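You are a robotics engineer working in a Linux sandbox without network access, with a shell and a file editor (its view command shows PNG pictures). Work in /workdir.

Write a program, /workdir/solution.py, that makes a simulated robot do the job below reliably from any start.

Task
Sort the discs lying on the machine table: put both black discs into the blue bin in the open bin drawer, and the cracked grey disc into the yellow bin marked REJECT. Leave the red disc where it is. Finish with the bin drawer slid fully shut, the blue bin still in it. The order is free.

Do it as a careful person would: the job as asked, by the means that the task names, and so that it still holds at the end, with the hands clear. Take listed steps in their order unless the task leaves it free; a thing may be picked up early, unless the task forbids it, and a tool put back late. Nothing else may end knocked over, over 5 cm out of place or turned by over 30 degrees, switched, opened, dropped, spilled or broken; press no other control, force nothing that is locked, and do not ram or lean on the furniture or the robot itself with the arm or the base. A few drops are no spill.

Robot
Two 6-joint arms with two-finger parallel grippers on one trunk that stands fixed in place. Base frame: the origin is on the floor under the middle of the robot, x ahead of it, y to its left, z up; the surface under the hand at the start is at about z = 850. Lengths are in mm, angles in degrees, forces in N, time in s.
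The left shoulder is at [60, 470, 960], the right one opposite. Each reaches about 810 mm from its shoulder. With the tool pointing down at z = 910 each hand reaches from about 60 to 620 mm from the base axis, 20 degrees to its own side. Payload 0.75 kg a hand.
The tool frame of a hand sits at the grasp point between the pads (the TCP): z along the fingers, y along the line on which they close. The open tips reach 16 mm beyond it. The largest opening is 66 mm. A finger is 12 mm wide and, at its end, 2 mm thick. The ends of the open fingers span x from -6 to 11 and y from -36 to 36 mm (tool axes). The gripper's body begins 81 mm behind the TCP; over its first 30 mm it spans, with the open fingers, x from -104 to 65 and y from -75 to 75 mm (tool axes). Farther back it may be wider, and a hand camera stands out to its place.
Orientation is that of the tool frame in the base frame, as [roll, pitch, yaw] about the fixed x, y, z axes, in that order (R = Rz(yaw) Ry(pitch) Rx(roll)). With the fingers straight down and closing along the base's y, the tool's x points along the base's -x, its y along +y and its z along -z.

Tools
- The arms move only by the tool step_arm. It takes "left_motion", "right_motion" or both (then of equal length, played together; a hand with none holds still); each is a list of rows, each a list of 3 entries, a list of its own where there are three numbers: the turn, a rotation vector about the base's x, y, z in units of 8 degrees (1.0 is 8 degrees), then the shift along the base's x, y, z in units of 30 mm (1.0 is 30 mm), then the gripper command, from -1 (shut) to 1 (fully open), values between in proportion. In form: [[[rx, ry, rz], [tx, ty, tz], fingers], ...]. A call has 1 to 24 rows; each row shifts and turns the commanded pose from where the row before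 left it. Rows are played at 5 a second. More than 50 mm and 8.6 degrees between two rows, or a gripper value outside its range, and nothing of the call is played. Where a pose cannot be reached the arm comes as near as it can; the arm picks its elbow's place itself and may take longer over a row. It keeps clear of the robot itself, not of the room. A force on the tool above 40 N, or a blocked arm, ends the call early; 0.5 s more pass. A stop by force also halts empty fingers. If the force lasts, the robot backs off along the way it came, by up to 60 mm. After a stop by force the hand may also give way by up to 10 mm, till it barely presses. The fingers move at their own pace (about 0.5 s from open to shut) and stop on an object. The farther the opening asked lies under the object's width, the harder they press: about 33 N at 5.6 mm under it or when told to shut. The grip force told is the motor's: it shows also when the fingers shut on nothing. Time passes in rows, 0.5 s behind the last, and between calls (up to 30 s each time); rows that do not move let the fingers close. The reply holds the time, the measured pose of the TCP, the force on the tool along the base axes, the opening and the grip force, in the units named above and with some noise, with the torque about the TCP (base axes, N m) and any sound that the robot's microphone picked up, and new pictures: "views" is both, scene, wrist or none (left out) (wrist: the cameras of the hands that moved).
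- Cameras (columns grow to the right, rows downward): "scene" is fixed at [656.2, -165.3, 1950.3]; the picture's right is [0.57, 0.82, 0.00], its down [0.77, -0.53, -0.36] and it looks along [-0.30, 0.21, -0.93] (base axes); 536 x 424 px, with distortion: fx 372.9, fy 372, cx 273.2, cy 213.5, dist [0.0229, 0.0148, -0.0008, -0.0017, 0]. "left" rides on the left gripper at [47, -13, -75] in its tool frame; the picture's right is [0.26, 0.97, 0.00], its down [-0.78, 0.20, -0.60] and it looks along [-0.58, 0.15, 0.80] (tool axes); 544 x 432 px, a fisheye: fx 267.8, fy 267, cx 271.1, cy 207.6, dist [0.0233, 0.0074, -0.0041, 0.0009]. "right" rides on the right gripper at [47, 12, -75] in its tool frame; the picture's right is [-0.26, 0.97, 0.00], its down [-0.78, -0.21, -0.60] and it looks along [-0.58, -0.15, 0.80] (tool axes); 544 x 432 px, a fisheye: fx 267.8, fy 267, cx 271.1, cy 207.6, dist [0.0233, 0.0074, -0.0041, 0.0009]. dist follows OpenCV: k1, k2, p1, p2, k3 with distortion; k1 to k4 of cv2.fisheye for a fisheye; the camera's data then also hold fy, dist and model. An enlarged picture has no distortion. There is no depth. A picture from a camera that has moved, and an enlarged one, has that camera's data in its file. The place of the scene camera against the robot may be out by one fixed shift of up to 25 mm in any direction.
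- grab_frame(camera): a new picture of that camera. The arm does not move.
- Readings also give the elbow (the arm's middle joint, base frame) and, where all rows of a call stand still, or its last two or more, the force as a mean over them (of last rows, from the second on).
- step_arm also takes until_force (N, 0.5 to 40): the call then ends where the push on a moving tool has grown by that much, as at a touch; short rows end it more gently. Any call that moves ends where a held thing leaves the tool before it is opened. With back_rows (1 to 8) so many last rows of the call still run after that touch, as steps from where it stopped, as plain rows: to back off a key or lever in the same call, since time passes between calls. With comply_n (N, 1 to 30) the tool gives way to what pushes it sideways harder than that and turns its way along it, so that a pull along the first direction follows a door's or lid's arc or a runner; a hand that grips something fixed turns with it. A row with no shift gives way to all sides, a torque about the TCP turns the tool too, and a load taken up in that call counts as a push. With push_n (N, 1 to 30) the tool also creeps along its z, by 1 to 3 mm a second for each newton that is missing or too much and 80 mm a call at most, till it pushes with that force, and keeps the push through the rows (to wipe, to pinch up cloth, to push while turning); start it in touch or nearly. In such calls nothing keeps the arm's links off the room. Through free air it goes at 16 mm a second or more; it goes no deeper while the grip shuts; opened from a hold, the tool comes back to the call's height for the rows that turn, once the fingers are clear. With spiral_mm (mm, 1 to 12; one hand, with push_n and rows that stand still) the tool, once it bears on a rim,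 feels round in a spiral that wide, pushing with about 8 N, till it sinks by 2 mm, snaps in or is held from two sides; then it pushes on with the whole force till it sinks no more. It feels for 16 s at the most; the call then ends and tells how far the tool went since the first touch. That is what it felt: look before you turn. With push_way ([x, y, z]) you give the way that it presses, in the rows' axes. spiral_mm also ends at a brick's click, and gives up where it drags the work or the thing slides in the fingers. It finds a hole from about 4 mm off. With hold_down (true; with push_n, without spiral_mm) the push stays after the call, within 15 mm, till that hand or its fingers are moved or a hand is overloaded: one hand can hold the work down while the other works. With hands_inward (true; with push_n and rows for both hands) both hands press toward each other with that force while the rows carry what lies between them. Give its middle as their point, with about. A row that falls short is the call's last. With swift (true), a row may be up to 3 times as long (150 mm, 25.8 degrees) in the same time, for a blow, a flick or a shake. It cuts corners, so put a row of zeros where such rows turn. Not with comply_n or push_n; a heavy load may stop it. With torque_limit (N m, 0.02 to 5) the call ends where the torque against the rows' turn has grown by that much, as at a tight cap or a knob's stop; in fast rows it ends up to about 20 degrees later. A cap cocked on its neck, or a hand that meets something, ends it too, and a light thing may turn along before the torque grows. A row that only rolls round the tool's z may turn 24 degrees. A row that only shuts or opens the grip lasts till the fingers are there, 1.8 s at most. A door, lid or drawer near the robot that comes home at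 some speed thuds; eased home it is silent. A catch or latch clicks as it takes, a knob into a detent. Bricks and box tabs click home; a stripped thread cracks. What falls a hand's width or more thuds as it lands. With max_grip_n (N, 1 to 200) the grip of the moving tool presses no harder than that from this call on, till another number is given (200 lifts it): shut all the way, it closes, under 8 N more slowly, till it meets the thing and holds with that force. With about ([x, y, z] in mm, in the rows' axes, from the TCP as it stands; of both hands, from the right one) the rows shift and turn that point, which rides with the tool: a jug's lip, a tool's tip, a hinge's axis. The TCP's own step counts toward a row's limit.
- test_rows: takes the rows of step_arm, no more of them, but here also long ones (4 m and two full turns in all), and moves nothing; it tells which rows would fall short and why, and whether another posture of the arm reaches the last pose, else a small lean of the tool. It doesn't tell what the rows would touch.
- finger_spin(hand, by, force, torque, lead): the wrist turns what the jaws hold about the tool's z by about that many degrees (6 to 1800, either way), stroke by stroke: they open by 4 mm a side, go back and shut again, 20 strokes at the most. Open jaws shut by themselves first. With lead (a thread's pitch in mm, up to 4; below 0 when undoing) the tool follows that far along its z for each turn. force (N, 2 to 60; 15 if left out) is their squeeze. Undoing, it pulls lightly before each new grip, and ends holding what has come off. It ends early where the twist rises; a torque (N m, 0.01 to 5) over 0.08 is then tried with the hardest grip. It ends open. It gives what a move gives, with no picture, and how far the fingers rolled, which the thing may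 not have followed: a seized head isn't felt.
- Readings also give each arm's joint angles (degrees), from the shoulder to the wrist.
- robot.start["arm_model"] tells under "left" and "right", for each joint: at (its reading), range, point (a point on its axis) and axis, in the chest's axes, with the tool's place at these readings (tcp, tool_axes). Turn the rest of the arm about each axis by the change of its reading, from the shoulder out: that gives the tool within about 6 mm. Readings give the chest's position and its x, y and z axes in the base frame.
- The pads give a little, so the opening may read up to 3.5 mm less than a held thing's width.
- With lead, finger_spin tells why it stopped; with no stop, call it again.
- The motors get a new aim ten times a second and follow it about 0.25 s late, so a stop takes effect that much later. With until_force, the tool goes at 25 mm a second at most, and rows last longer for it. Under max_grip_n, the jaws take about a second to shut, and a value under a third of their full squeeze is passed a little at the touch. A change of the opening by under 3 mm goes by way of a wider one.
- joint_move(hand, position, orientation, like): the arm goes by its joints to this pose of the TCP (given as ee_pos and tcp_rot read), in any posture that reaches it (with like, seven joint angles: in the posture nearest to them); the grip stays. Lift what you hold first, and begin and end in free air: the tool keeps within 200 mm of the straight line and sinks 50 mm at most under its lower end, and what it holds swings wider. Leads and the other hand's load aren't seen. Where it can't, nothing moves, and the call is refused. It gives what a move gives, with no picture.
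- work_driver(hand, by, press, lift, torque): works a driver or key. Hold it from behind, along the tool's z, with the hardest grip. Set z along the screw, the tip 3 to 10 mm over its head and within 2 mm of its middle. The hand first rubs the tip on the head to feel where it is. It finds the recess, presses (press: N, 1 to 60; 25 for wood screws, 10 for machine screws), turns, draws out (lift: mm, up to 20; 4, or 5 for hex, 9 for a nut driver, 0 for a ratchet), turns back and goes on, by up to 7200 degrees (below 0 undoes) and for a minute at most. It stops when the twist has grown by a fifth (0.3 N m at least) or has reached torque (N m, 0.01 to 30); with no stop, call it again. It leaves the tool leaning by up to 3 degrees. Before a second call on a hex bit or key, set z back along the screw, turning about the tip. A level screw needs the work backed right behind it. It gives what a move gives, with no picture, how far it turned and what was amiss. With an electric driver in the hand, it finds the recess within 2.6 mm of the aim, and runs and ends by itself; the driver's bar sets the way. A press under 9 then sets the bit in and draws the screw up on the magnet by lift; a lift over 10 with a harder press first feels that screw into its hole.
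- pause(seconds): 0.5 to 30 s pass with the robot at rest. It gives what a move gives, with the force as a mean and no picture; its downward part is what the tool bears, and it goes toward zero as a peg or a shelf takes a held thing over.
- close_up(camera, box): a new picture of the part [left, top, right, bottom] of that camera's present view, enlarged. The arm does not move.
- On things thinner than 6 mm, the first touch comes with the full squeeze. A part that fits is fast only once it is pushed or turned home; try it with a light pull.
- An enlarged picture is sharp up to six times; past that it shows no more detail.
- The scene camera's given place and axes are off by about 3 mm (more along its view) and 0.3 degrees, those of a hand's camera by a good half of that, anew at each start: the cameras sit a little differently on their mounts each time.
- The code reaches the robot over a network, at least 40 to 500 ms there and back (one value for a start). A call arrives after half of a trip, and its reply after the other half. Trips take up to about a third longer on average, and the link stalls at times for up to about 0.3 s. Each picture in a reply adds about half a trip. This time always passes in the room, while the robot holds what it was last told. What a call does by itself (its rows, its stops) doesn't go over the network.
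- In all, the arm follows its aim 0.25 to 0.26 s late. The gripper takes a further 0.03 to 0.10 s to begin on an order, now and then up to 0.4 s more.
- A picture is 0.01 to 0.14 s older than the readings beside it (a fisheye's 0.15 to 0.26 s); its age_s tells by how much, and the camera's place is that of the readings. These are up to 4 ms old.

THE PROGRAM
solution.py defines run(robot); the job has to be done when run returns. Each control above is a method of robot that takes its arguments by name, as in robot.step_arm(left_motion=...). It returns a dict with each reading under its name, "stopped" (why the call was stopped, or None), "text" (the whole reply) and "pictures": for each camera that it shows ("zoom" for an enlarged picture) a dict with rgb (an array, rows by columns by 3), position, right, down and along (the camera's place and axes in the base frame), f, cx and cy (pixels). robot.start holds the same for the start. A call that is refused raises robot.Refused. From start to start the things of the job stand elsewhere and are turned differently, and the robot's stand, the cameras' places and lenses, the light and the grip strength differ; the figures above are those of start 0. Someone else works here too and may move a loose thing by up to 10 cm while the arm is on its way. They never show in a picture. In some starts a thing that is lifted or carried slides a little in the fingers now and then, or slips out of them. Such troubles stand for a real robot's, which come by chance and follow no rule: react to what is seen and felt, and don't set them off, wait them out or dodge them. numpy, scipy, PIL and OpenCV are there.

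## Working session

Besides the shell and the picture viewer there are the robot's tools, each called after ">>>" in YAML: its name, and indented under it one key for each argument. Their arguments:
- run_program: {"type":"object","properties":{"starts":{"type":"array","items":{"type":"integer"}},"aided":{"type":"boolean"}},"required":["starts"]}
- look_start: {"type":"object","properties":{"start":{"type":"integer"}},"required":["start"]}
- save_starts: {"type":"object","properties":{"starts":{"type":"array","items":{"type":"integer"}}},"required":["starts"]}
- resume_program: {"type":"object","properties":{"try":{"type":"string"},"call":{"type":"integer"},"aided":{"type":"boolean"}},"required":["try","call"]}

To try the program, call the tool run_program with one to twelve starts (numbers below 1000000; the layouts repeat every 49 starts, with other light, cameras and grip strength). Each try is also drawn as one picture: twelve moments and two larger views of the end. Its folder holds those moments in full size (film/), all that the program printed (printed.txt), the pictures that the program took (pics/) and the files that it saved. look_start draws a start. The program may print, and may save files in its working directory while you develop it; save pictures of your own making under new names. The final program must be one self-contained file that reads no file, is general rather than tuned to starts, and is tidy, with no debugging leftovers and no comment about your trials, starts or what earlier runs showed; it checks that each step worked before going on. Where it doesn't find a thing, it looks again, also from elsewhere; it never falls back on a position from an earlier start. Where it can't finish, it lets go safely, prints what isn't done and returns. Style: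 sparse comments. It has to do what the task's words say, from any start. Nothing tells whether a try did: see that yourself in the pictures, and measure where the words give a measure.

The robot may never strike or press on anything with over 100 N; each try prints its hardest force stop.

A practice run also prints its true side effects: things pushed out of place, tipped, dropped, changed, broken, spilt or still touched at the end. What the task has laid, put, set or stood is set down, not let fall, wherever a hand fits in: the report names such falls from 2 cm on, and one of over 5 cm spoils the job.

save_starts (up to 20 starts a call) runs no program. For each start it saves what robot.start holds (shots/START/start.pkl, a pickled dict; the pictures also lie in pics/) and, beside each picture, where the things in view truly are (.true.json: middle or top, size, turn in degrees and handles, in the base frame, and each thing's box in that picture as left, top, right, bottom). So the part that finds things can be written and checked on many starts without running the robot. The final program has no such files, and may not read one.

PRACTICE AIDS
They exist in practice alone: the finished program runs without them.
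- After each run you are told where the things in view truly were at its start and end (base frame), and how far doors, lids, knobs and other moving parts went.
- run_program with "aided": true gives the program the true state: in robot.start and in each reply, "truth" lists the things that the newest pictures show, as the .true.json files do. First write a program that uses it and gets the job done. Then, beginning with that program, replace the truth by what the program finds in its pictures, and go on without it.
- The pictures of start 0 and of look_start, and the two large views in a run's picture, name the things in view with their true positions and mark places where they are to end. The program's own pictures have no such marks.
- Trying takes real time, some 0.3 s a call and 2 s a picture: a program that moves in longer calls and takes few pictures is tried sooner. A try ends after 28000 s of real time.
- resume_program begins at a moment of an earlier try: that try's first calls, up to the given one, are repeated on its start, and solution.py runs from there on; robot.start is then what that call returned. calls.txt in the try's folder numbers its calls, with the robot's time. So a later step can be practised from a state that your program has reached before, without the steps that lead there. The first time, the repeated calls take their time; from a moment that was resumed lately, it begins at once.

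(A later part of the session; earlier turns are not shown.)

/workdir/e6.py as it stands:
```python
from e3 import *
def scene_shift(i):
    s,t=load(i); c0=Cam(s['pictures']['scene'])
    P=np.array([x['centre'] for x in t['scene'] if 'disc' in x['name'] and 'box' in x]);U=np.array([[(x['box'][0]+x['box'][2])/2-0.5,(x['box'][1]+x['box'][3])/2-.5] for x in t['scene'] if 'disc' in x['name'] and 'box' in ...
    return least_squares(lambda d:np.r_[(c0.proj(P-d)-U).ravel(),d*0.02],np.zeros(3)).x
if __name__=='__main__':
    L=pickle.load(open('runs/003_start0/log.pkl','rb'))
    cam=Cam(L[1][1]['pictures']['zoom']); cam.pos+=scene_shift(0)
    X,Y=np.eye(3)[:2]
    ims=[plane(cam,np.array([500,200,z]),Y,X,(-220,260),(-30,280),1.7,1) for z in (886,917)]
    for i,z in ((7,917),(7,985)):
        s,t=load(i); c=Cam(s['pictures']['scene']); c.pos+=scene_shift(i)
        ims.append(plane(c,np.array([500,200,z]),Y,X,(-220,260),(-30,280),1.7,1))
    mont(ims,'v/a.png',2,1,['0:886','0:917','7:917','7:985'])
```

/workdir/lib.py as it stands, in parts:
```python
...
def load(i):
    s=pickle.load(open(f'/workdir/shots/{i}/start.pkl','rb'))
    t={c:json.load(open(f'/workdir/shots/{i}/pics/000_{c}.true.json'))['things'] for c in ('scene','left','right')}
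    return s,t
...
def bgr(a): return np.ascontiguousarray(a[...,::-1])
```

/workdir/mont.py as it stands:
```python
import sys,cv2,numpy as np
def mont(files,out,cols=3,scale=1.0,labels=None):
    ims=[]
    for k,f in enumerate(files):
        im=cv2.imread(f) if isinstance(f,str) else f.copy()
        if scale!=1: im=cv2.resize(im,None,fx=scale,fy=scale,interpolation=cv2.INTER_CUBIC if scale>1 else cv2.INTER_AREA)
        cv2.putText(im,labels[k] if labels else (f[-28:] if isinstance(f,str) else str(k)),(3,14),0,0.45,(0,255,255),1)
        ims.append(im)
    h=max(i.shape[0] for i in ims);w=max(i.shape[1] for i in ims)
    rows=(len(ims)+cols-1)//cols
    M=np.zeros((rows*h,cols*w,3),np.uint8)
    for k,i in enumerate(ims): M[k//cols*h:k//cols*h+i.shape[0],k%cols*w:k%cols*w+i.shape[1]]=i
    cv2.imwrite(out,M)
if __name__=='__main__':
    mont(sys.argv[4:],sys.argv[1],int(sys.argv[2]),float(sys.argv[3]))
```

View /workdir/v/a.png

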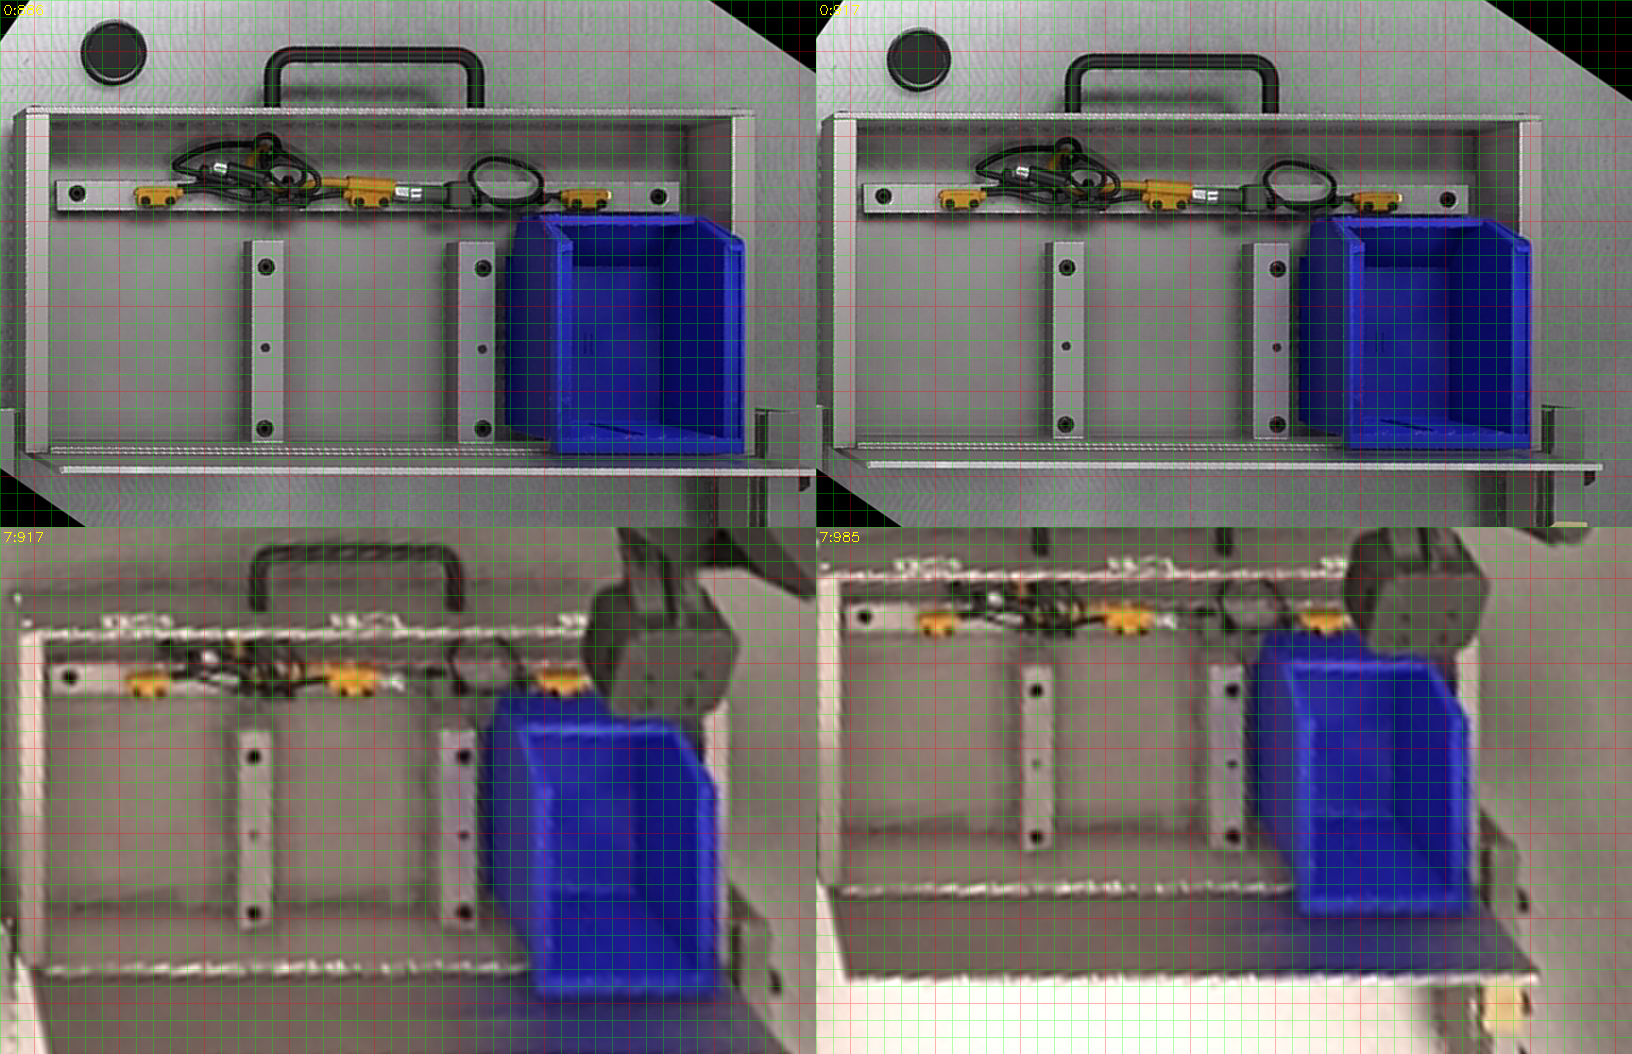

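```bash
mkdir -p /workdir/src; cd /workdir; cat > src/a_vision.py <<'E'
"""Sort the discs on the machine table into their bins, then shut the bin drawer.

The scene camera gives the layout. The hand cameras give the true lean of each hand, from the
straight edges of the room, and guide every grasp and every set-down. Lengths are in mm.
"""
import itertools
from dataclasses import dataclass

import cv2
import numpy as np
from scipy.optimize import least_squares
from scipy.spatial.transform import Rotation

TABLE = 850.0
DRAWER_FLOOR = 862.0
HANDLE_Z = 886.0
HANDLE_TO_FRONT = 35.0
DISC_RADIUS, DISC_RECESS, DISC_HEIGHT = 20.0, 15.0, 5.0
BIN_FLOOR = 3.0
BIN_FOR = {"black": "blue", "grey": "yellow"}
BIN_HUES = {"blue": (108, 132), "yellow": (14, 34)}
BIN_FOOT = {"blue": DRAWER_FLOOR, "yellow": TABLE}
# Bin axes: x runs from the low front lip to the back wall.
BIN_CORNERS = np.array([[x, s * y, z] for s in (1, -1) for x, y, z in (
    (66.5, 52.5, 78), (-51, 52.5, 78), (66.5, 52.5, 70), (-66.5, 46, 46), (-66.5, 46, 22),
    (-42, 49, 0), (57, 49, 0))], float)

TIP = 16.0
UPPER_ARM, FOREARM, WRIST_TO_TCP = 306.0, 300.0, 200.0
REACH = 588.0
FULL_OPEN, RELEASE_OPEN = 66.0, 46.0
UP = np.array([0.0, 0.0, 1.0])
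DOWN = np.diag([-1.0, 1.0, -1.0])


class Setback(Exception):
    """A step did not work; look again and retry."""


def unit(v):
    return v / np.linalg.norm(v, axis=-1, keepdims=True)


def turn(vector):
    return Rotation.from_rotvec(vector).as_matrix()


def turn_vector(matrix):
    return Rotation.from_matrix(matrix).as_rotvec()


def spin(angle):
    c, s = np.cos(angle), np.sin(angle)
    return np.array([[c, -s, 0], [s, c, 0], [0, 0, 1]])


def wrap(angle):
    return (angle + np.pi) % (2 * np.pi) - np.pi


def apart(a, b):
    return np.hypot(a[0] - b[0], a[1] - b[1])


# ---------------------------------------------------------------- cameras

class View:
    """One picture with its camera model."""

    def __init__(self, picture):
        self.rgb = np.ascontiguousarray(picture["rgb"])
        self.size = np.array(self.rgb.shape[1::-1])
        self.position = np.array(picture["position"], float)
        axes = np.array([picture["right"], picture["down"], picture["along"]], float).T
        self.axes = Rotation.from_matrix(axes).as_matrix()
        self.focal = np.array([picture["f"], picture.get("fy", picture["f"])])
        self.centre = np.array([picture["cx"], picture["cy"]])
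        self.fisheye = picture.get("model") == "fisheye"
        self.dist = np.array(picture.get("dist", np.zeros(5)), float)
        self.hidden = np.zeros(self.rgb.shape[:2], bool)

    def _stretch(self, angle):
        return 1 + sum(k * angle ** (2 * i + 2) for i, k in enumerate(self.dist[:4]))

    def _distort(self, q):
        k1, k2, p1, p2, k3 = self.dist
        x, y = q[..., 0], q[..., 1]
        r = np.minimum(x * x + y * y, 2.0)
        g = 1 + r * (k1 + r * (k2 + r * k3))
        return np.stack([x * g + 2 * p1 * x * y + p2 * (r + 2 * x * x),
                         y * g + p1 * (r + 2 * y * y) + 2 * p2 * x * y], -1)

    def pixels(self, points):
        c = (np.asarray(points, float) - self.position) @ self.axes
        if not self.fisheye:
            return self._distort(c[..., :2] / c[..., 2:]) * self.focal + self.centre
        r = np.linalg.norm(c[..., :2], axis=-1, keepdims=True) + 1e-9
        angle = np.minimum(np.arctan2(r, c[..., 2:]), 1.7)
        return c[..., :2] / r * angle * self._stretch(angle) * self.focal + self.centre

    def rays(self, pixels):
        seen = (np.asarray(pixels, float) - self.centre) / self.focal
        if self.fisheye:
            angle = r = np.linalg.norm(seen, axis=-1, keepdims=True) + 1e-9
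            for _ in range(6):
                angle = r / self._stretch(angle)
            return np.concatenate([seen / r * np.sin(angle), np.cos(angle)], -1) @ self.axes.T
        q = seen
        for _ in range(6):
            q = q + seen - self._distort(q)
        return unit(np.concatenate([q, np.ones_like(q[..., :1])], -1)) @ self.axes.T

    def at_height(self, pixels, z):
        rays = self.rays(pixels)
        return self.position + rays * (z - self.position[2]) / np.minimum(rays[..., 2:], -1e-3)

    def along_sight(self, point, z):
        sight = point - self.position
        return self.position + sight * (z - self.position[2]) / sight[2]

    def sample(self, points):
        """Colours at a 2-D array of points, and which of them the picture shows."""
        uv = self.pixels(points).astype(np.float32)
        colour = cv2.remap(self.rgb.astype(np.float32), uv, None, cv2.INTER_CUBIC,
                           borderMode=cv2.BORDER_REPLICATE)
        shown = cv2.remap((~self.hidden).astype(np.uint8), uv, None, cv2.INTER_NEAREST)
        return np.clip(colour, 0, 255), shown > 0

    def cover(self, points):
        """Mask of the outline of a convex body."""
        shares = np.linspace(0, 1, 7)[:, None, None, None]
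        between = shares * points[:, None] + (1 - shares) * points[None]
        uv = np.round(self.pixels(between.reshape(-1, 3))).astype(np.int32)
        return cv2.fillConvexPoly(np.zeros(self.hidden.shape, np.uint8), cv2.convexHull(uv), 1) > 0


def grow(mask, pixels):
    return cv2.dilate(mask.astype(np.uint8), np.ones((2 * pixels + 1,) * 2, np.uint8)) > 0


def top_view(views, low, high, z, step):
    """The plane at height z from above, rows along x; earlier views take precedence."""
    x, y = np.meshgrid(np.arange(low[0], high[0], step), np.arange(low[1], high[1], step), indexing="ij")
    points = np.stack([x, y, np.full(x.shape, float(z))], -1)
    image, known = np.zeros(points.shape, np.float32), np.zeros(x.shape, bool)
    for view in reversed(views):
        colour, shown = view.sample(points)
        image[shown] = colour[shown]
        known |= shown
    return image, known, points


def straight_edges(view):
    """Straight edges in a hand picture: normals of their planes of sight, and their lengths."""
    focal, middle = 300.0, np.array([450.0, 310.0])

    def sights(uv):
        return np.concatenate([uv - middle, np.full(uv.shape[:-1] + (1,), focal)], -1) @ view.axes.T

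    grid = np.stack(np.meshgrid(np.arange(900.0), np.arange(700.0)), -1)
    colour, shown = view.sample(view.position + sights(grid))
    shown = ~grow(~shown, 5)
    grey = (255 * (colour.mean(-1) / 255) ** 0.7).astype(np.uint8)
    found = cv2.createLineSegmentDetector().detect(grey)[0]
    if found is None:
        return np.zeros((0, 3)), np.zeros(0)
    ends = found.reshape(-1, 2, 2).astype(float)
    shares = np.linspace(0, 1, 9)[:, None]
    along = np.round(ends[:, :1] * shares + ends[:, 1:] * (1 - shares)).astype(int)
    ends = unit(sights(ends[shown[along[..., 1].clip(0, 699), along[..., 0].clip(0, 899)].mean(1) > 0.7]))
    normals = np.cross(ends[:, 0], ends[:, 1])
    lengths = np.linalg.norm(normals, axis=1)
    return unit(normals[lengths > 0.04]), lengths[lengths > 0.04]


# ---------------------------------------------------------------- discs

@dataclass
class Disc:
    kind: str
    top: np.ndarray
    score: float

    @property
    def foot(self):
        return self.top - DISC_HEIGHT * UP


def disc_kind(image, known, row, column, step):
    rows, columns = np.ogrid[:image.shape[0], :image.shape[1]]
    r = np.hypot(rows - row, columns - column) * step
    inside, rim, around = (image[known & (r >= a) & (r < b)] for a, b in ((0, 13), (16, 18.5), (24, 30)))
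    if len(inside) < 0.5 * (r < 13).sum() or min(len(rim), len(around)) < 10:
        return None
    colour = np.median(inside, 0)
    ground = np.percentile(around.max(-1), 70)
    if colour[0] > 1.7 * colour[1:].max() and colour[0] > 70:
        return "red"
    if np.ptp(colour) > 0.3 * colour.max() + 6:
        return None
    if np.percentile(inside.max(-1), 80) < min(100, 0.62 * ground):
        return "black"
    if np.percentile(rim.mean(-1), 25) > 0.8 * colour.mean() and 0.45 < colour.max() / ground < 1.5:
        return "grey"
    return None


def find_discs(views, low, high, z, step=1.0):
    """Discs with their tops near height z, best first: rings of edges round a middle of the right colour."""
    image, known, points = top_view(views, low, high, z, step)
    smooth = cv2.GaussianBlur(np.log(image + 25), (0, 0), 0.8 / step)
    gx, gy = np.gradient(smooth, step, axis=(0, 1))
    energy = (gx ** 2 + gy ** 2).mean(-1) + 0.012 ** 2
    usable = ~grow(~known, 2)
    cos2, sin2 = (usable * m.mean(-1) / energy for m in (gx ** 2 - gy ** 2, 2 * gx * gy))
    reach = int(26 / step)
    dx, dy = np.mgrid[-reach:reach + 1, -reach:reach + 1] * step
    angle = np.arctan2(dy, dx)

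    def ring(radius):
        band = np.exp(-0.5 * ((np.hypot(dx, dy) - radius) / 0.8) ** 2)
        band /= band.sum()
        return cv2.filter2D(cos2, -1, band * np.cos(2 * angle)) + cv2.filter2D(sin2, -1, band * np.sin(2 * angle))

    score = np.zeros(known.shape)
    for scale in (0.94, 1.0, 1.06):
        outer, inner = ring(scale * DISC_RADIUS), ring(scale * DISC_RECESS)
        score = np.maximum(score, np.maximum(0.85 * outer + 0.15 * inner, 0.5 * (outer + inner)))
    peaks = np.argwhere((score > 0.33) & (score >= cv2.dilate(score, np.ones((reach, reach)))))
    discs = []
    for row, column in peaks:
        kind = disc_kind(image, known, row, column, step)
        if kind:
            discs.append(Disc(kind, points[row, column], score[row, column]))
    return sorted(discs, key=lambda d: -d.score)


def refine_disc(view, disc):
    """Fit the rims of a disc in a near picture; their size gives its height. None if they do not fit."""
    top = disc.top
    angles = np.linspace(0, 2 * np.pi, 90, endpoint=False)
    out = np.stack([np.cos(angles), np.sin(angles), 0 * angles], -1)
    for span in (2.4, 1.4, 1.0):
        sight = view.position - top
        wall = np.maximum(0, out @ sight * DISC_HEIGHT / (sight[2] + DISC_HEIGHT))
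        ways, radii, extra = out, np.full(len(out), DISC_RADIUS), wall
        if disc.kind == "grey":
            near = wall > 0.5
            ways = np.concatenate([out, out[near]])
            radii = np.concatenate([np.full(len(out), DISC_RECESS), radii[near]])
            extra = np.concatenate([0 * wall, wall[near]])
        offsets = np.arange(-span, span + 0.01, 0.1)
        colour, shown = view.sample(top + ways[:, None] * ((radii + extra)[:, None] + offsets)[..., None])
        slope = np.gradient(cv2.GaussianBlur(colour.max(-1), (9, 1), 2), axis=1)
        best = slope.argmax(1)
        good = shown.all(1) & (best > 0) & (best < len(offsets) - 1) & (slope.max(1) > 0.25)
        if good.sum() < 35:
            return None
        design = np.column_stack([ways[good, :2], radii[good]])
        fit = least_squares(lambda p: design @ p - offsets[best[good]], np.zeros(3), loss="cauchy", f_scale=0.2)
        top = view.position + (top + [fit.x[0], fit.x[1], 0] - view.position) / (1 + fit.x[2])
    if (np.abs(fit.fun) < 0.4).sum() < 35:
        return None
    return Disc(disc.kind, top, disc.score)


# ---------------------------------------------------------------- bins and drawer

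@dataclass
class Bin:
    foot: np.ndarray
    yaw: float
    match: float = 0.0

    def place(self, points):
        return self.foot + np.asarray(points, float) @ spin(self.yaw).T

    def holds(self, point):
        x, y, _ = (point - self.foot) @ spin(self.yaw)
        return abs(x) < 62 and abs(y) < 45


def bin_mask(rgb, colour):
    hue, saturation, value = cv2.split(cv2.cvtColor(cv2.GaussianBlur(rgb, (0, 0), 0.7), cv2.COLOR_RGB2HSV))
    low, high = BIN_HUES[colour]
    return (hue >= low) & (hue <= high) & (saturation > 135) & (value > 45)


def bin_blob(view, colour, low, high):
    """Mask of the biggest patch of the bin's colour that lies over the given area."""
    mask = cv2.morphologyEx((bin_mask(view.rgb, colour) & ~view.hidden).astype(np.uint8),
                            cv2.MORPH_OPEN, np.ones((3, 3), np.uint8))
    count, labels, stats, middles = cv2.connectedComponentsWithStats(mask)
    best, best_area = None, 3000.0
    for label in range(1, count):
        point = view.at_height(middles[label], BIN_FOOT[colour] + 45)
        area = stats[label, cv2.CC_STAT_AREA] * (np.linalg.norm(point - view.position) / view.focal[0]) ** 2
        if area > best_area and (point[:2] > low).all() and (point[:2] < high).all():
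            best, best_area = labels == label, area
    return best


def fit_bin(view, colour, low, high, free_height=False):
    """Pose of a bin from its outline, or None. Whatever the robot hides counts neither way."""
    blob = bin_blob(view, colour, low, high)
    if blob is None:
        return None
    contour = max(cv2.findContours(blob.astype(np.uint8), cv2.RETR_EXTERNAL, cv2.CHAIN_APPROX_NONE)[0], key=len)
    blob = cv2.fillPoly(blob.astype(np.uint8), [contour], 1) > 0
    unknown = (view.hidden | ((view.rgb.max(-1) < 75) & ~blob))
    unknown[[0, -1]] = unknown[:, [0, -1]] = True
    contour = contour[:, 0]
    edge = contour[~grow(view.hidden, 3)[contour[:, 1], contour[:, 0]]
                   & (contour > 1).all(1) & (contour < view.size - 2).all(1)]
    if len(edge) < 30:
        return None
    z = BIN_FOOT[colour]
    middle = view.at_height(np.argwhere(blob).mean(0)[::-1], z + 50)
    depth = np.linalg.norm(middle - view.position)
    ahead = (middle - view.position) / depth
    across = unit(np.cross(ahead, view.axes[:, 0]))
    frame = np.stack([across, np.cross(ahead, across), ahead], 1)

    def flat(sights):
        c = sights @ frame
        return depth * c[:, :2] / np.maximum(c[:, 2:], 1e-3)

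    outline = flat(view.rays(edge[::max(1, len(edge) // 150)]))

    def misfit(p):
        corners = flat(Bin(p[:3], p[3]).place(BIN_CORNERS) - view.position)
        hull = corners[cv2.convexHull(corners.astype(np.float32), returnPoints=False)[:, 0]]
        normals = unit(np.roll(hull, -1, 0) - hull) @ [[0, -1], [1, 0]]
        outside = (outline @ normals.T - (hull * normals).sum(1)).max(1)
        return np.append(outside, (p[2] - z) / (4 if free_height else 0.1))

    fits = []
    for yaw in np.radians(np.arange(0, 360, 45)):
        p = np.array([middle[0], middle[1], z, yaw])
        for scale in (6.0, 1.2):
            fit = least_squares(misfit, p, loss="cauchy", f_scale=scale, x_scale=[1, 1, 1, 0.02], max_nfev=25)
            p = fit.x
        model = view.cover(Bin(p[:3], p[3]).place(BIN_CORNERS))
        overlap = (model & blob & ~unknown).sum() / max(1, ((model | blob) & ~unknown).sum())
        fits.append((overlap + 0.3 * np.exp(-0.5 * (fit.fun / 1.2) ** 2).mean(), Bin(p[:3], wrap(p[3]), overlap)))
    return max(fits, key=lambda f: f[0])[1]


def find_handle(views, low, high):
    """Middle of the drawer's handle, a dark U lying open towards the drawer, or None."""
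    image, known, points = top_view(views, low, high, HANDLE_Z, 1.0)
    shade = np.log(cv2.GaussianBlur(image.max(-1), (0, 0), 1) + 25)
    shade[~known] = np.median(shade[known]) if known.any() else 0

    def darker(distance, axis):
        sides = np.minimum(np.roll(shade, distance, axis), np.roll(shade, -distance, axis))
        return np.clip(sides - shade, 0, 0.35) / 0.35

    bar = cv2.blur(darker(9, 0), (100, 3))
    legs = np.roll(cv2.blur(darker(9, 1), (3, 14)), -19, 0)
    score = 0.6 * bar + 0.2 * (np.roll(legs, 60, 1) + np.roll(legs, -60, 1))
    score = cv2.GaussianBlur(score, (0, 0), 1.5)
    row, column = np.unravel_index(score.argmax(), score.shape)
    return points[row, column] if score[row, column] > 0.45 else None
E
cat > t1.py <<'E'
import sys,time; sys.path.insert(0,'src')
from a_vision import *
from lib import load
from e6 import scene_shift
np.set_printoptions(precision=0,suppress=True,linewidth=200)
for i in range(35):
    s,t=load(i); v=View(s['pictures']['scene']); v.position+=scene_shift(i); t=t['scene']
    t0=time.time()
    ds=find_discs([v],(200,-620),(760,650),855)
    o=''
    for x in t:
        if 'disc' in x['name']:
            m=[d for d in ds if apart(d.top,x['centre'])<10]
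            o+=f"{x['name'][0]}{m[0].kind[0] if m else '-'}{int(m[0].score*100) if m else ''} "
            ds=[d for d in ds if not any(d is k for k in m)]
    o+='| extra '+' '.join(f'{d.kind[0]}{d.top[:2]}{int(d.score*100)}' for d in ds)
    for c,n in(('blue','blue bin'),('yellow','parts bin')):
        b=fit_bin(v,c,(200,-700),(800,650)); x=[x for x in t if x['name']==n][0]
        o+=f" | {(b.foot-x['centre'])[:2]} {np.degrees(wrap(b.yaw-np.radians(x['yaw']+90))):.0f} {b.match:.2f}" if b else ' | none'
    h=find_handle([v],(400,-100),(800,500)); x=[x for x in t if 'handles' in x][0]
    print(i,o,None if h is None else (h-x['handles'][0])[:2],f'{time.time()-t0:.1f}s')
E
python3 t1.py
```

```text
0 bb89 bb89 gg74 rr89 | extra g[728. 451.]43 b[308. 502.]37 g[259. -93.]36 g[ 729. -122.]35 b[301. 536.]34 g[ 425. -130.]34 g[227. 557.]34 b[546.  32.]33 b[554. 383.]33 b[200. 478.]33 b[208. 376.]33 | [ 1. -1.] -1 0.96 | [-24.   3.] 179 0.96 [1. 0.] 3.8s
1 bb94 bb92 gg81 rr91 | extra b[604.  88.]37 b[270. -38.]36 g[616. 159.]34 g[607. 469.]33 | [-1. -1.] -2 0.96 | [-4.  7.] -0 0.96 [0. 0.] 3.2s
2 bb90 bb86 gg87 rr87 | extra b[384. 263.]38 g[ 259. -103.]37 b[ 434. -167.]36 b[221. -94.]36 g[ 261. -185.]36 b[384. 226.]35 b[351. 267.]35 g[304. 205.]34 g[299. 286.]34 g[ 219. -277.]34 g[218. 371.]34 | [-1. -1.] -1 0.90 | [-1. -8.] 0 0.96 [1. 0.] 3.4s
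3 bb87 bb87 gg73 rr88 | extra g[728. 437.]41 g[584. 252.]37 b[224. 290.]37 g[757.  -1.]35 g[ 731. -128.]33 b[546.  16.]33 | [ 2. -1.] -1 0.96 | [-11. -20.] 1 0.67 [1. 0.] 3.4s
4 bb95 bb95 gg89 rr94 | extra g[726. 450.]41 b[285. 433.]38 g[208. 458.]36 b[285. 483.]36 g[756. 432.]36 b[554.  30.]36 g[757. 460.]36 g[591.  30.]34 g[258. -94.]33 g[ 721. -124.]33 g[243. 458.]33 b[201. 343.]33 g[563. 104.]33 | [2. 2.] -1 0.96 | [-5. -2.] 179 0.86 [2. 2.] 3.2s
5 bb91 bb89 gg78 rr87 | extra b[268. -94.]40 b[295. 249.]39 b[268. -62.]38 g[728. 389.]37 b[222.  71.]36 b[291. 290.]35 b[ 222. -137.]35 b[554. -28.]34 b[218. 174.]33 g[254. 259.]33 g[ 427. -306.]33 g[ 731. -176.]33 | [-1. -1.] -0 0.98 | [-2. -8.] -180 0.93 [0. 1.] 3.2s
6 bb89 bb93 gg87 rr87 | extra g[530. 165.]42 g[230. 118.]40 g[528. 244.]39 g[572. 100.]38 b[ 696. -449.]38 b[ 418. -196.]37 b[ 418. -156.]37 b[431. 191.]37 b[433. 152.]37 g[ 726. -136.]37 g[408. 191.]36 g[ 336. -138.]35 b[200. 209.]35 b[ 380. -197.]35 g[ 389. -163.]34 b[ 279. -262.]33 | [-4. -2.] 1 0.87 | [2. 3.] -1 0.90 [ 1. -1.] 3.6s
7 bb86 bb84 gg50 rr89 | extra g[578. 292.]52 b[339. 343.]44 g[ 734. -128.]43 g[460. 448.]43 b[327. 511.]39 b[ 411. -545.]39 b[308. 577.]39 b[384. 495.]38 g[ 699. -125.]37 g[600. 386.]36 b[522. 502.]36 g[540. 256.]36 b[344. 497.]33 g[758. 454.]33 g[579. 429.]33 | [2. 1.] 1 0.86 | [-1.  1.] 1 0.95 [-1.  0.] 3.5s
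8 bb88 bb87 gg79 rr91 | extra g[520. 179.]42 b[325.  49.]42 b[335. 350.]42 g[568. 109.]41 g[554.  47.]40 b[271. 336.]40 g[256.  72.]36 b[327.  22.]36 b[337. 326.]34 b[331. 307.]34 b[230. 288.]34 g[525. 222.]34 b[228. 220.]33 g[306.  26.]33 | [-2. -5.] -0 0.93 | [2. 3.] -180 0.95 [ 1. -2.] 3.4s
9 bb87 bb87 gg81 rr89 | extra b[ 215. -266.]37 g[555.  41.]36 b[224. 625.]35 g[567. 108.]34 b[283. 539.]33 | [-2. -2.] -2 0.92 | [-2.  5.] -0 0.97 [ 0. -2.] 3.2s
10 bb93 bb90 gg73 rr94 | extra b[ 222. -117.]40 b[221. -71.]40 g[578. 156.]39 g[576. 377.]38 b[221.  69.]37 b[221. 147.]37 b[286. 321.]36 g[568. 104.]36 b[ 221. -151.]36 b[282. 284.]35 g[215. 351.]35 b[ 700. -454.]34 g[727. 441.]33 | [2. 2.] -1 0.94 | [ 4. -2.] 0 0.93 [1. 0.] 3.3s
11 bb92 bb95 gg70 rr93 | extra b[569. 104.]48 g[580. 158.]42 b[ 429. -153.]40 g[304. 150.]40 b[384. 209.]38 g[710. -20.]38 b[ 430. -186.]37 b[ 219. -322.]37 g[ 219. -140.]36 g[ 209. -173.]36 g[221. 313.]36 b[381. 170.]35 g[ 347. -141.]35 g[558.  27.]35 b[ 281. -277.]35 b[ 389. -157.]34 b[346. 209.]34 b[ 393. -191.]34 | [-1. -4.] 4 0.90 | [8. 1.] -178 0.76 [ 2. -1.] 3.5s
12 bb93 bb96 gg75 rr95 | extra g[616. 156.]44 g[625. 211.]42 b[602.  81.]42 b[ 754. -406.]39 b[231. -81.]38 b[601. 460.]38 g[307. -45.]35 g[ 265. -165.]33 g[ 546. -299.]33 | [2. 0.] -1 0.97 | [-14. -15.] 0 0.95 [1. 0.] 3.2s
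13 bb89 bb81 gg83 rr93 | extra b[277. 265.]40 b[278. 222.]40 b[222. 129.]38 b[ 243. -187.]38 g[ 734. -130.]36 b[221. -14.]35 b[221. -42.]35 b[ 243. -231.]35 g[516. 288.]34 b[222. -70.]34 b[552.  18.]34 g[394. -92.]33 | [-1.  0.] -0 0.95 | [-3. -8.] 0 0.96 [0. 1.] 3.3s
14 bb90 bb85 gg83 rr89 | extra b[ 240. -125.]41 b[552.  18.]38 g[727. 433.]36 g[ 730. -130.]36 b[221. 385.]34 g[756.  -8.]33 b[ 245. -167.]33 b[226. 411.]33 | [-1.  4.] -0 0.96 | [-8.  2.] -91 0.90 [0. 0.] 3.3s
15 bb90 bb90 gg81 rr94 | extra g[ 263. -136.]43 b[329. -85.]38 b[355. 238.]37 b[ 332. -111.]37 b[354. 260.]35 g[201. 304.]35 g[606.  19.]35 b[211.  27.]34 g[266. 107.]34 g[607. 375.]33 g[261. -83.]33 | [ 2. -2.] 2 0.94 | [2. 2.] -0 0.94 [ 1. -1.] 3.3s
16 bb84 bb88 gg84 rr92 | extra b[ 324. -278.]41 b[356.  96.]39 b[355. 136.]38 b[555.  18.]36 b[ 215. -200.]36 b[ 325. -245.]36 g[324.  97.]35 b[232. 158.]35 b[ 290. -285.]34 g[ 292. -248.]34 | [-2. -0.] 0 0.89 | [  9. -52.] -2 0.93 [1. 0.] 3.4s
17 bb89 bb88 g- rr65 | extra g[576. 158.]49 b[217. 123.]40 b[218.  83.]39 g[ 719. -132.]37 b[364. 463.]37 b[367. 433.]36 b[326. -87.]36 g[211. 463.]36 b[ 217. -203.]35 b[326. -54.]34 g[567. 106.]34 b[256. 386.]34 b[218. -11.]33 | [ 0. -1.] -0 0.95 | [ -7. -11.] 2 0.93 [0. 0.] 3.3s
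18 bb91 bb93 gg84 rr94 | extra b[218. -94.]51 b[216. -55.]49 b[277. 147.]44 b[ 219. -132.]42 b[216. 117.]40 b[ 285. -212.]39 b[276. 174.]38 b[ 286. -181.]37 b[220.  86.]36 g[ 424. -430.]34 g[256. 216.]34 b[555.  19.]34 b[216.  50.]34 b[220. 297.]33 b[221. 358.]33 | [-0. -1.] -0 0.93 | [ -32. -138.] -1 0.50 [ 1. -1.] 3.3s
19 bb91 bb87 gg84 rr88 | extra b[552. 419.]36 b[202.  14.]34 g[ 729. -118.]33 | [-2. -3.] -2 0.96 | [-8.  4.] -0 0.97 [ 1. -1.] 3.0s
20 bb87 bb86 gg78 rr89 | extra b[ 243. -221.]40 b[ 392. -326.]39 b[214.  62.]37 g[ 751. -100.]36 g[ 260. -355.]36 g[ 306. -325.]36 b[ 236. -257.]35 b[230. 134.]35 b[549.  12.]34 b[221. -10.]34 g[ 734. -131.]34 b[220. 221.]34 b[231. 104.]34 b[222. -38.]34 b[220. -71.]34 | [1. 3.] -0 0.97 | [3. 2.] 1 0.91 [1. 2.] 3.3s
21 bb89 bb89 gg72 rr88 | extra b[233. 331.]39 g[731. 448.]37 g[562. 151.]34 b[553.  26.]34 b[232. 378.]34 | [2. 1.] -1 0.97 | [2. 1.] -0 0.94 [1. 1.] 3.0s
22 bb83 bb89 gg65 rr92 | extra g[618.  58.]44 b[ 749. -501.]38 g[614. 366.]36 b[274. 352.]35 g[605.  -8.]35 g[235. 386.]34 b[280. 373.]34 g[ 266. -115.]33 b[235. 430.]33 | [ 1. -1.] -1 0.95 | [-1.  1.] 180 0.97 [ 1. -1.] 3.3s
23 bb89 bb89 gg60 rr92 | extra g[378. 599.]46 b[446. 601.]45 b[223. 556.]44 g[525. 256.]42 g[527. 178.]42 g[ 731. -119.]38 b[413. 615.]38 g[562.  41.]37 g[571. 424.]36 g[563. 147.]36 b[569. 110.]35 g[431. 644.]34 b[338. 568.]34 g[ 696. -122.]34 | [-4.  3.] 0 0.90 | [ 3. -1.] 0 0.94 [0. 1.] 3.3s
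24 bb93 bb92 gg79 rr95 | extra b[376. 296.]39 g[ 718. -137.]36 b[558.   5.]36 b[380. 338.]36 b[342. 343.]35 g[208. 242.]35 g[557.  21.]35 g[558.  63.]35 g[211. 164.]34 g[734. 424.]33 g[216. 464.]33 g[235. 252.]33 g[249. 369.]33 | [-0. -0.] 0 0.91 | [-3. -3.] -173 0.89 [1. 0.] 3.3s
25 bb88 bb87 gg85 rr90 | extra g[ 473. -223.]37 g[ 552. -269.]37 g[225. 181.]34 b[554. -28.]34 g[730. 391.]34 b[ 223. -163.]34 g[576. 107.]33 | [1. 3.] -1 0.97 | [-5. -8.] 0 0.95 [1. 1.] 3.2s
26 bb89 bb36 gg82 r- | extra b[260. 554.]50 b[342. 461.]45 g[401. 600.]37 g[ 739. -129.]37 b[561.  28.]36 b[490. 589.]35 b[218.  -2.]33 b[476. 571.]33 | [3. 2.] -1 0.96 | [ 4. -3.] 0 0.98 [4. 1.] 3.2s
27 bb90 bb73 gg84 rr89 | extra g[726. 444.]43 b[759. 418.]42 b[547.  21.]39 g[201. 360.]34 g[200. 375.]34 g[759. 382.]33 | [3. 4.] 180 0.97 | [-1. -9.] -180 0.95 [1. 1.] 3.2s
28 bb90 bb89 gg83 rr93 | extra g[ 752. -106.]43 g[723. -31.]37 g[ 726. -133.]37 g[755. -11.]37 b[224. 159.]35 g[579. 322.]35 b[ 221. -296.]34 g[207.  37.]34 b[218. 193.]34 g[557.  63.]33 | [-1. -2.] 1 0.95 | [-8. -5.] -167 0.69 [ 0. -1.] 3.2s
29 bb96 bb87 gg64 rr94 | extra g[572. 161.]44 g[727. 454.]39 b[553.  33.]39 b[221.  27.]36 b[ 222. -123.]36 b[248. 368.]35 g[ 734. -122.]34 b[550. 410.]33 | [2. 2.] -1 0.96 | [-0.  3.] 180 0.93 [1. 1.] 3.6s
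30 bb93 bb96 gg69 rr96 | extra b[ 750. -448.]43 b[601.  17.]42 g[239.  95.]42 g[241. 124.]40 g[ 267. -172.]34 g[ 268. -100.]34 g[266. -13.]33 g[ 268. -147.]33 | [-0. -1.] -0 0.96 | [-16. -32.] -180 0.95 [ 0. -1.] 3.2s
31 bb88 bb89 gg83 rr90 | extra b[ 221. -139.]44 b[253.   8.]39 b[250.  49.]39 g[556.  33.]38 g[555. 377.]37 b[251. 414.]37 b[ 221. -220.]35 g[224. 500.]35 g[565. 105.]33 | [ 1. -0.] -0 0.95 | [1. 0.] 0 0.93 [ 1. -1.] 3.2s
32 bb95 bb92 gg80 rr93 | extra g[602.  20.]39 g[304. 309.]39 b[312. 270.]36 b[312. 239.]36 g[202. 220.]35 b[ 744. -450.]34 b[236.  37.]34 b[219.  74.]34 g[303. -90.]33 | [3. 3.] 0 0.91 | [ -9. -29.] 2 0.92 [-1.  0.] 3.2s
33 bb91 bb90 gg74 rr93 | extra g[625. 211.]49 b[ 752. -401.]43 b[ 201. -560.]37 b[606.  80.]36 b[283. 363.]34 g[607. 423.]34 | [ 7. 35.] -178 0.96 | [4. 5.] -0 0.92 [1. 0.] 3.2s
34 bb87 bb87 gg72 rr89 | extra b[217.  70.]46 b[221. -67.]39 b[ 297. -134.]39 b[217. 109.]38 b[216. -31.]38 g[ 487. -211.]38 b[ 299. -100.]38 b[274. 373.]37 b[556.  23.]36 g[ 721. -127.]35 g[557.  66.]35 b[217. 148.]34 b[276. 330.]34 b[ 424. -247.]34 b[221. 293.]33 | [-1. -0.] -1 0.95 | [ -3. -14.] 0 0.95 [1. 1.] 3.5s
```

```bash
cd /workdir; cat > t2.py <<'E'
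import sys,time; sys.path.insert(0,'src')
from a_vision import *
from lib import load,bgr
from mont import mont
ims=[]
for i in (0,3,12,16,30,32,14,33,17,26):
    s,t=load(i); v=View(s['pictures']['scene']); x=[x for x in t['scene'] if x['name']==('blue bin' if i==33 else 'grey disc' if i==17 else 'red disc' if i==26 else 'parts bin')][0]['box']
    c=((x[0]+x[2])//2,(x[1]+x[3])//2); sl=np.s_[c[1]-45:c[1]+45,c[0]-45:c[0]+45]
    hsv=cv2.cvtColor(v.rgb,cv2.COLOR_RGB2HSV)[sl]
    m=bin_mask(v.rgb,'blue' if i==33 else 'yellow')[sl]
    ims.append(np.vstack([bgr(v.rgb[sl]),np.dstack([hsv[...,1]]*3),np.dstack([m*255]*3).astype(np.uint8)]))
mont(ims,'v/a.png',10,2)
E
python3 t2.py
```

```text
Traceback (most recent call last):
  File "/workdir/t2.py", line 7, in <module>
    s,t=load(i); v=View(s['pictures']['scene']); x=[x for x in t['scene'] if x['name']==('blue bin' if i==33 else 'grey disc' if i==17 else 'red disc' if i==26 else 'parts bin')][0]['box']
                                                   ~~~~~~~~~~~~~~~~~~~~~~~~~~~~~~~~~~~~~~~~~~~~~~~~~~~~~~~~~~~~~~~~~~~~~~~~~~~~~~~~~~~~~~~~~~~~~~~~~~~~~~~~~~~~~~~~~~~~~~~~~~~~~~~~~~^^^^^^^
KeyError: 'box'
```

View /workdir/v/a.png

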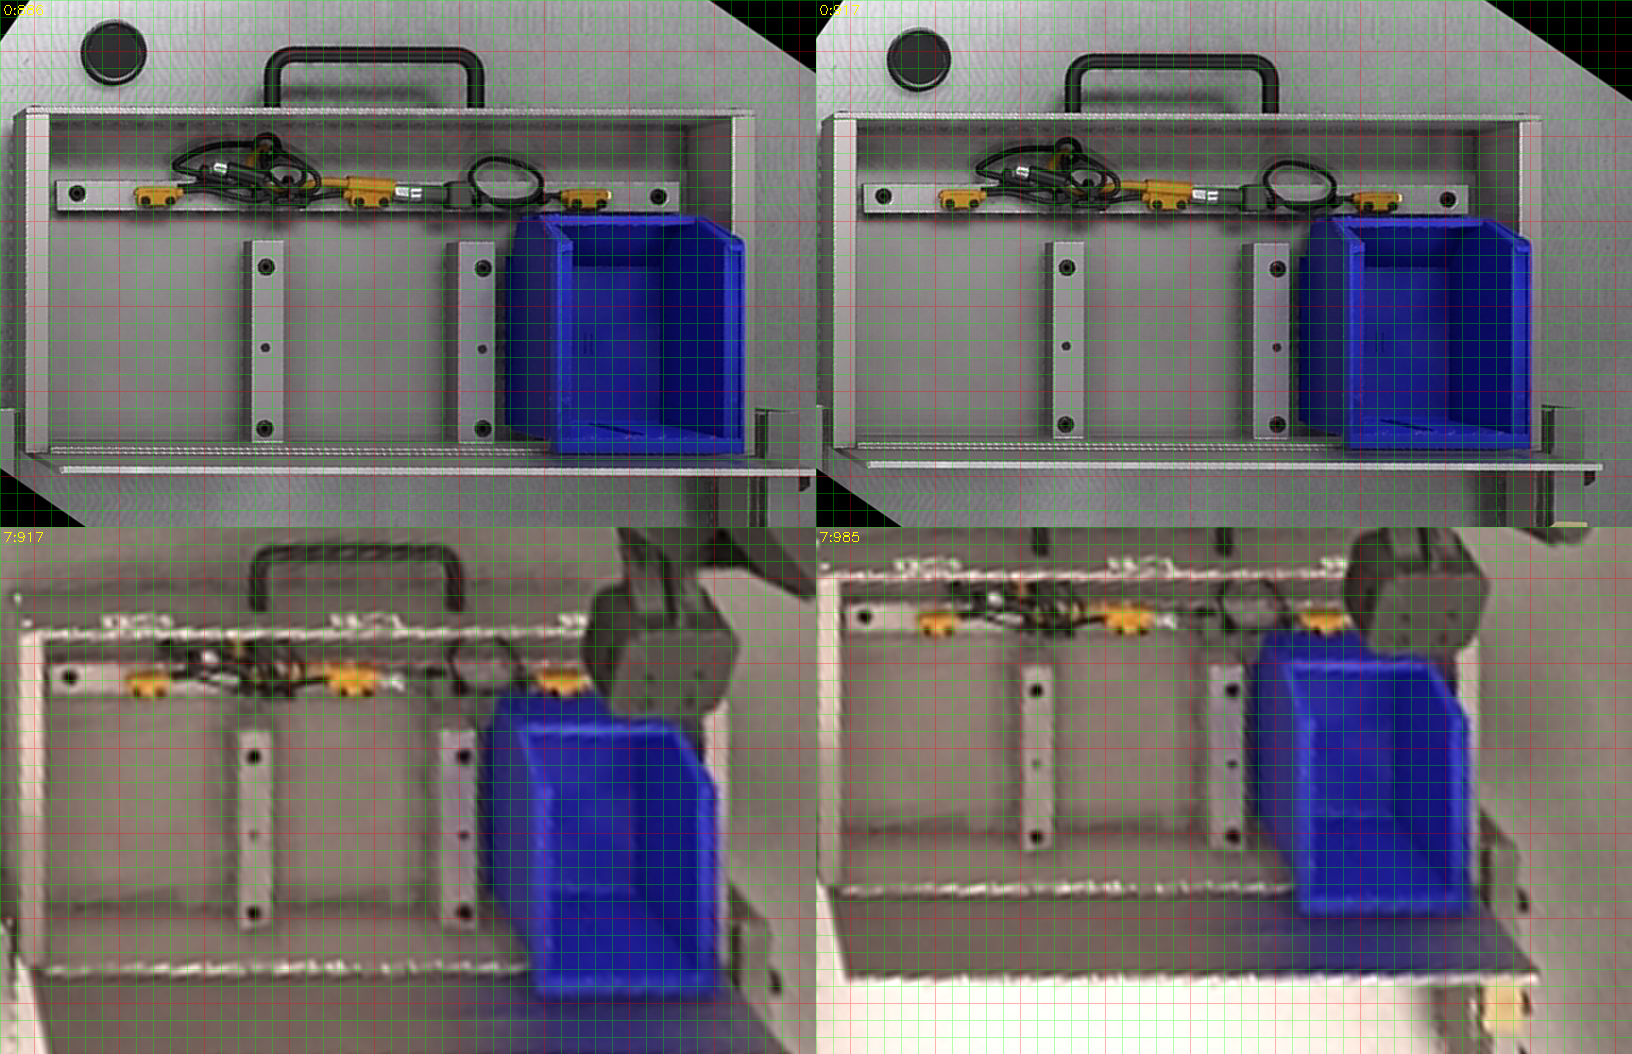

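```bash
cd /workdir; sed -i 's/(0,3,12,16,30,32,14,33,17,26)/(0,3,12,16,30,32,14,33)/' t2.py; sed -i 's/,10,2)/,8,1.7)/' t2.py; rm v/a.png; python3 t2.py
```

```text
(no output)
```

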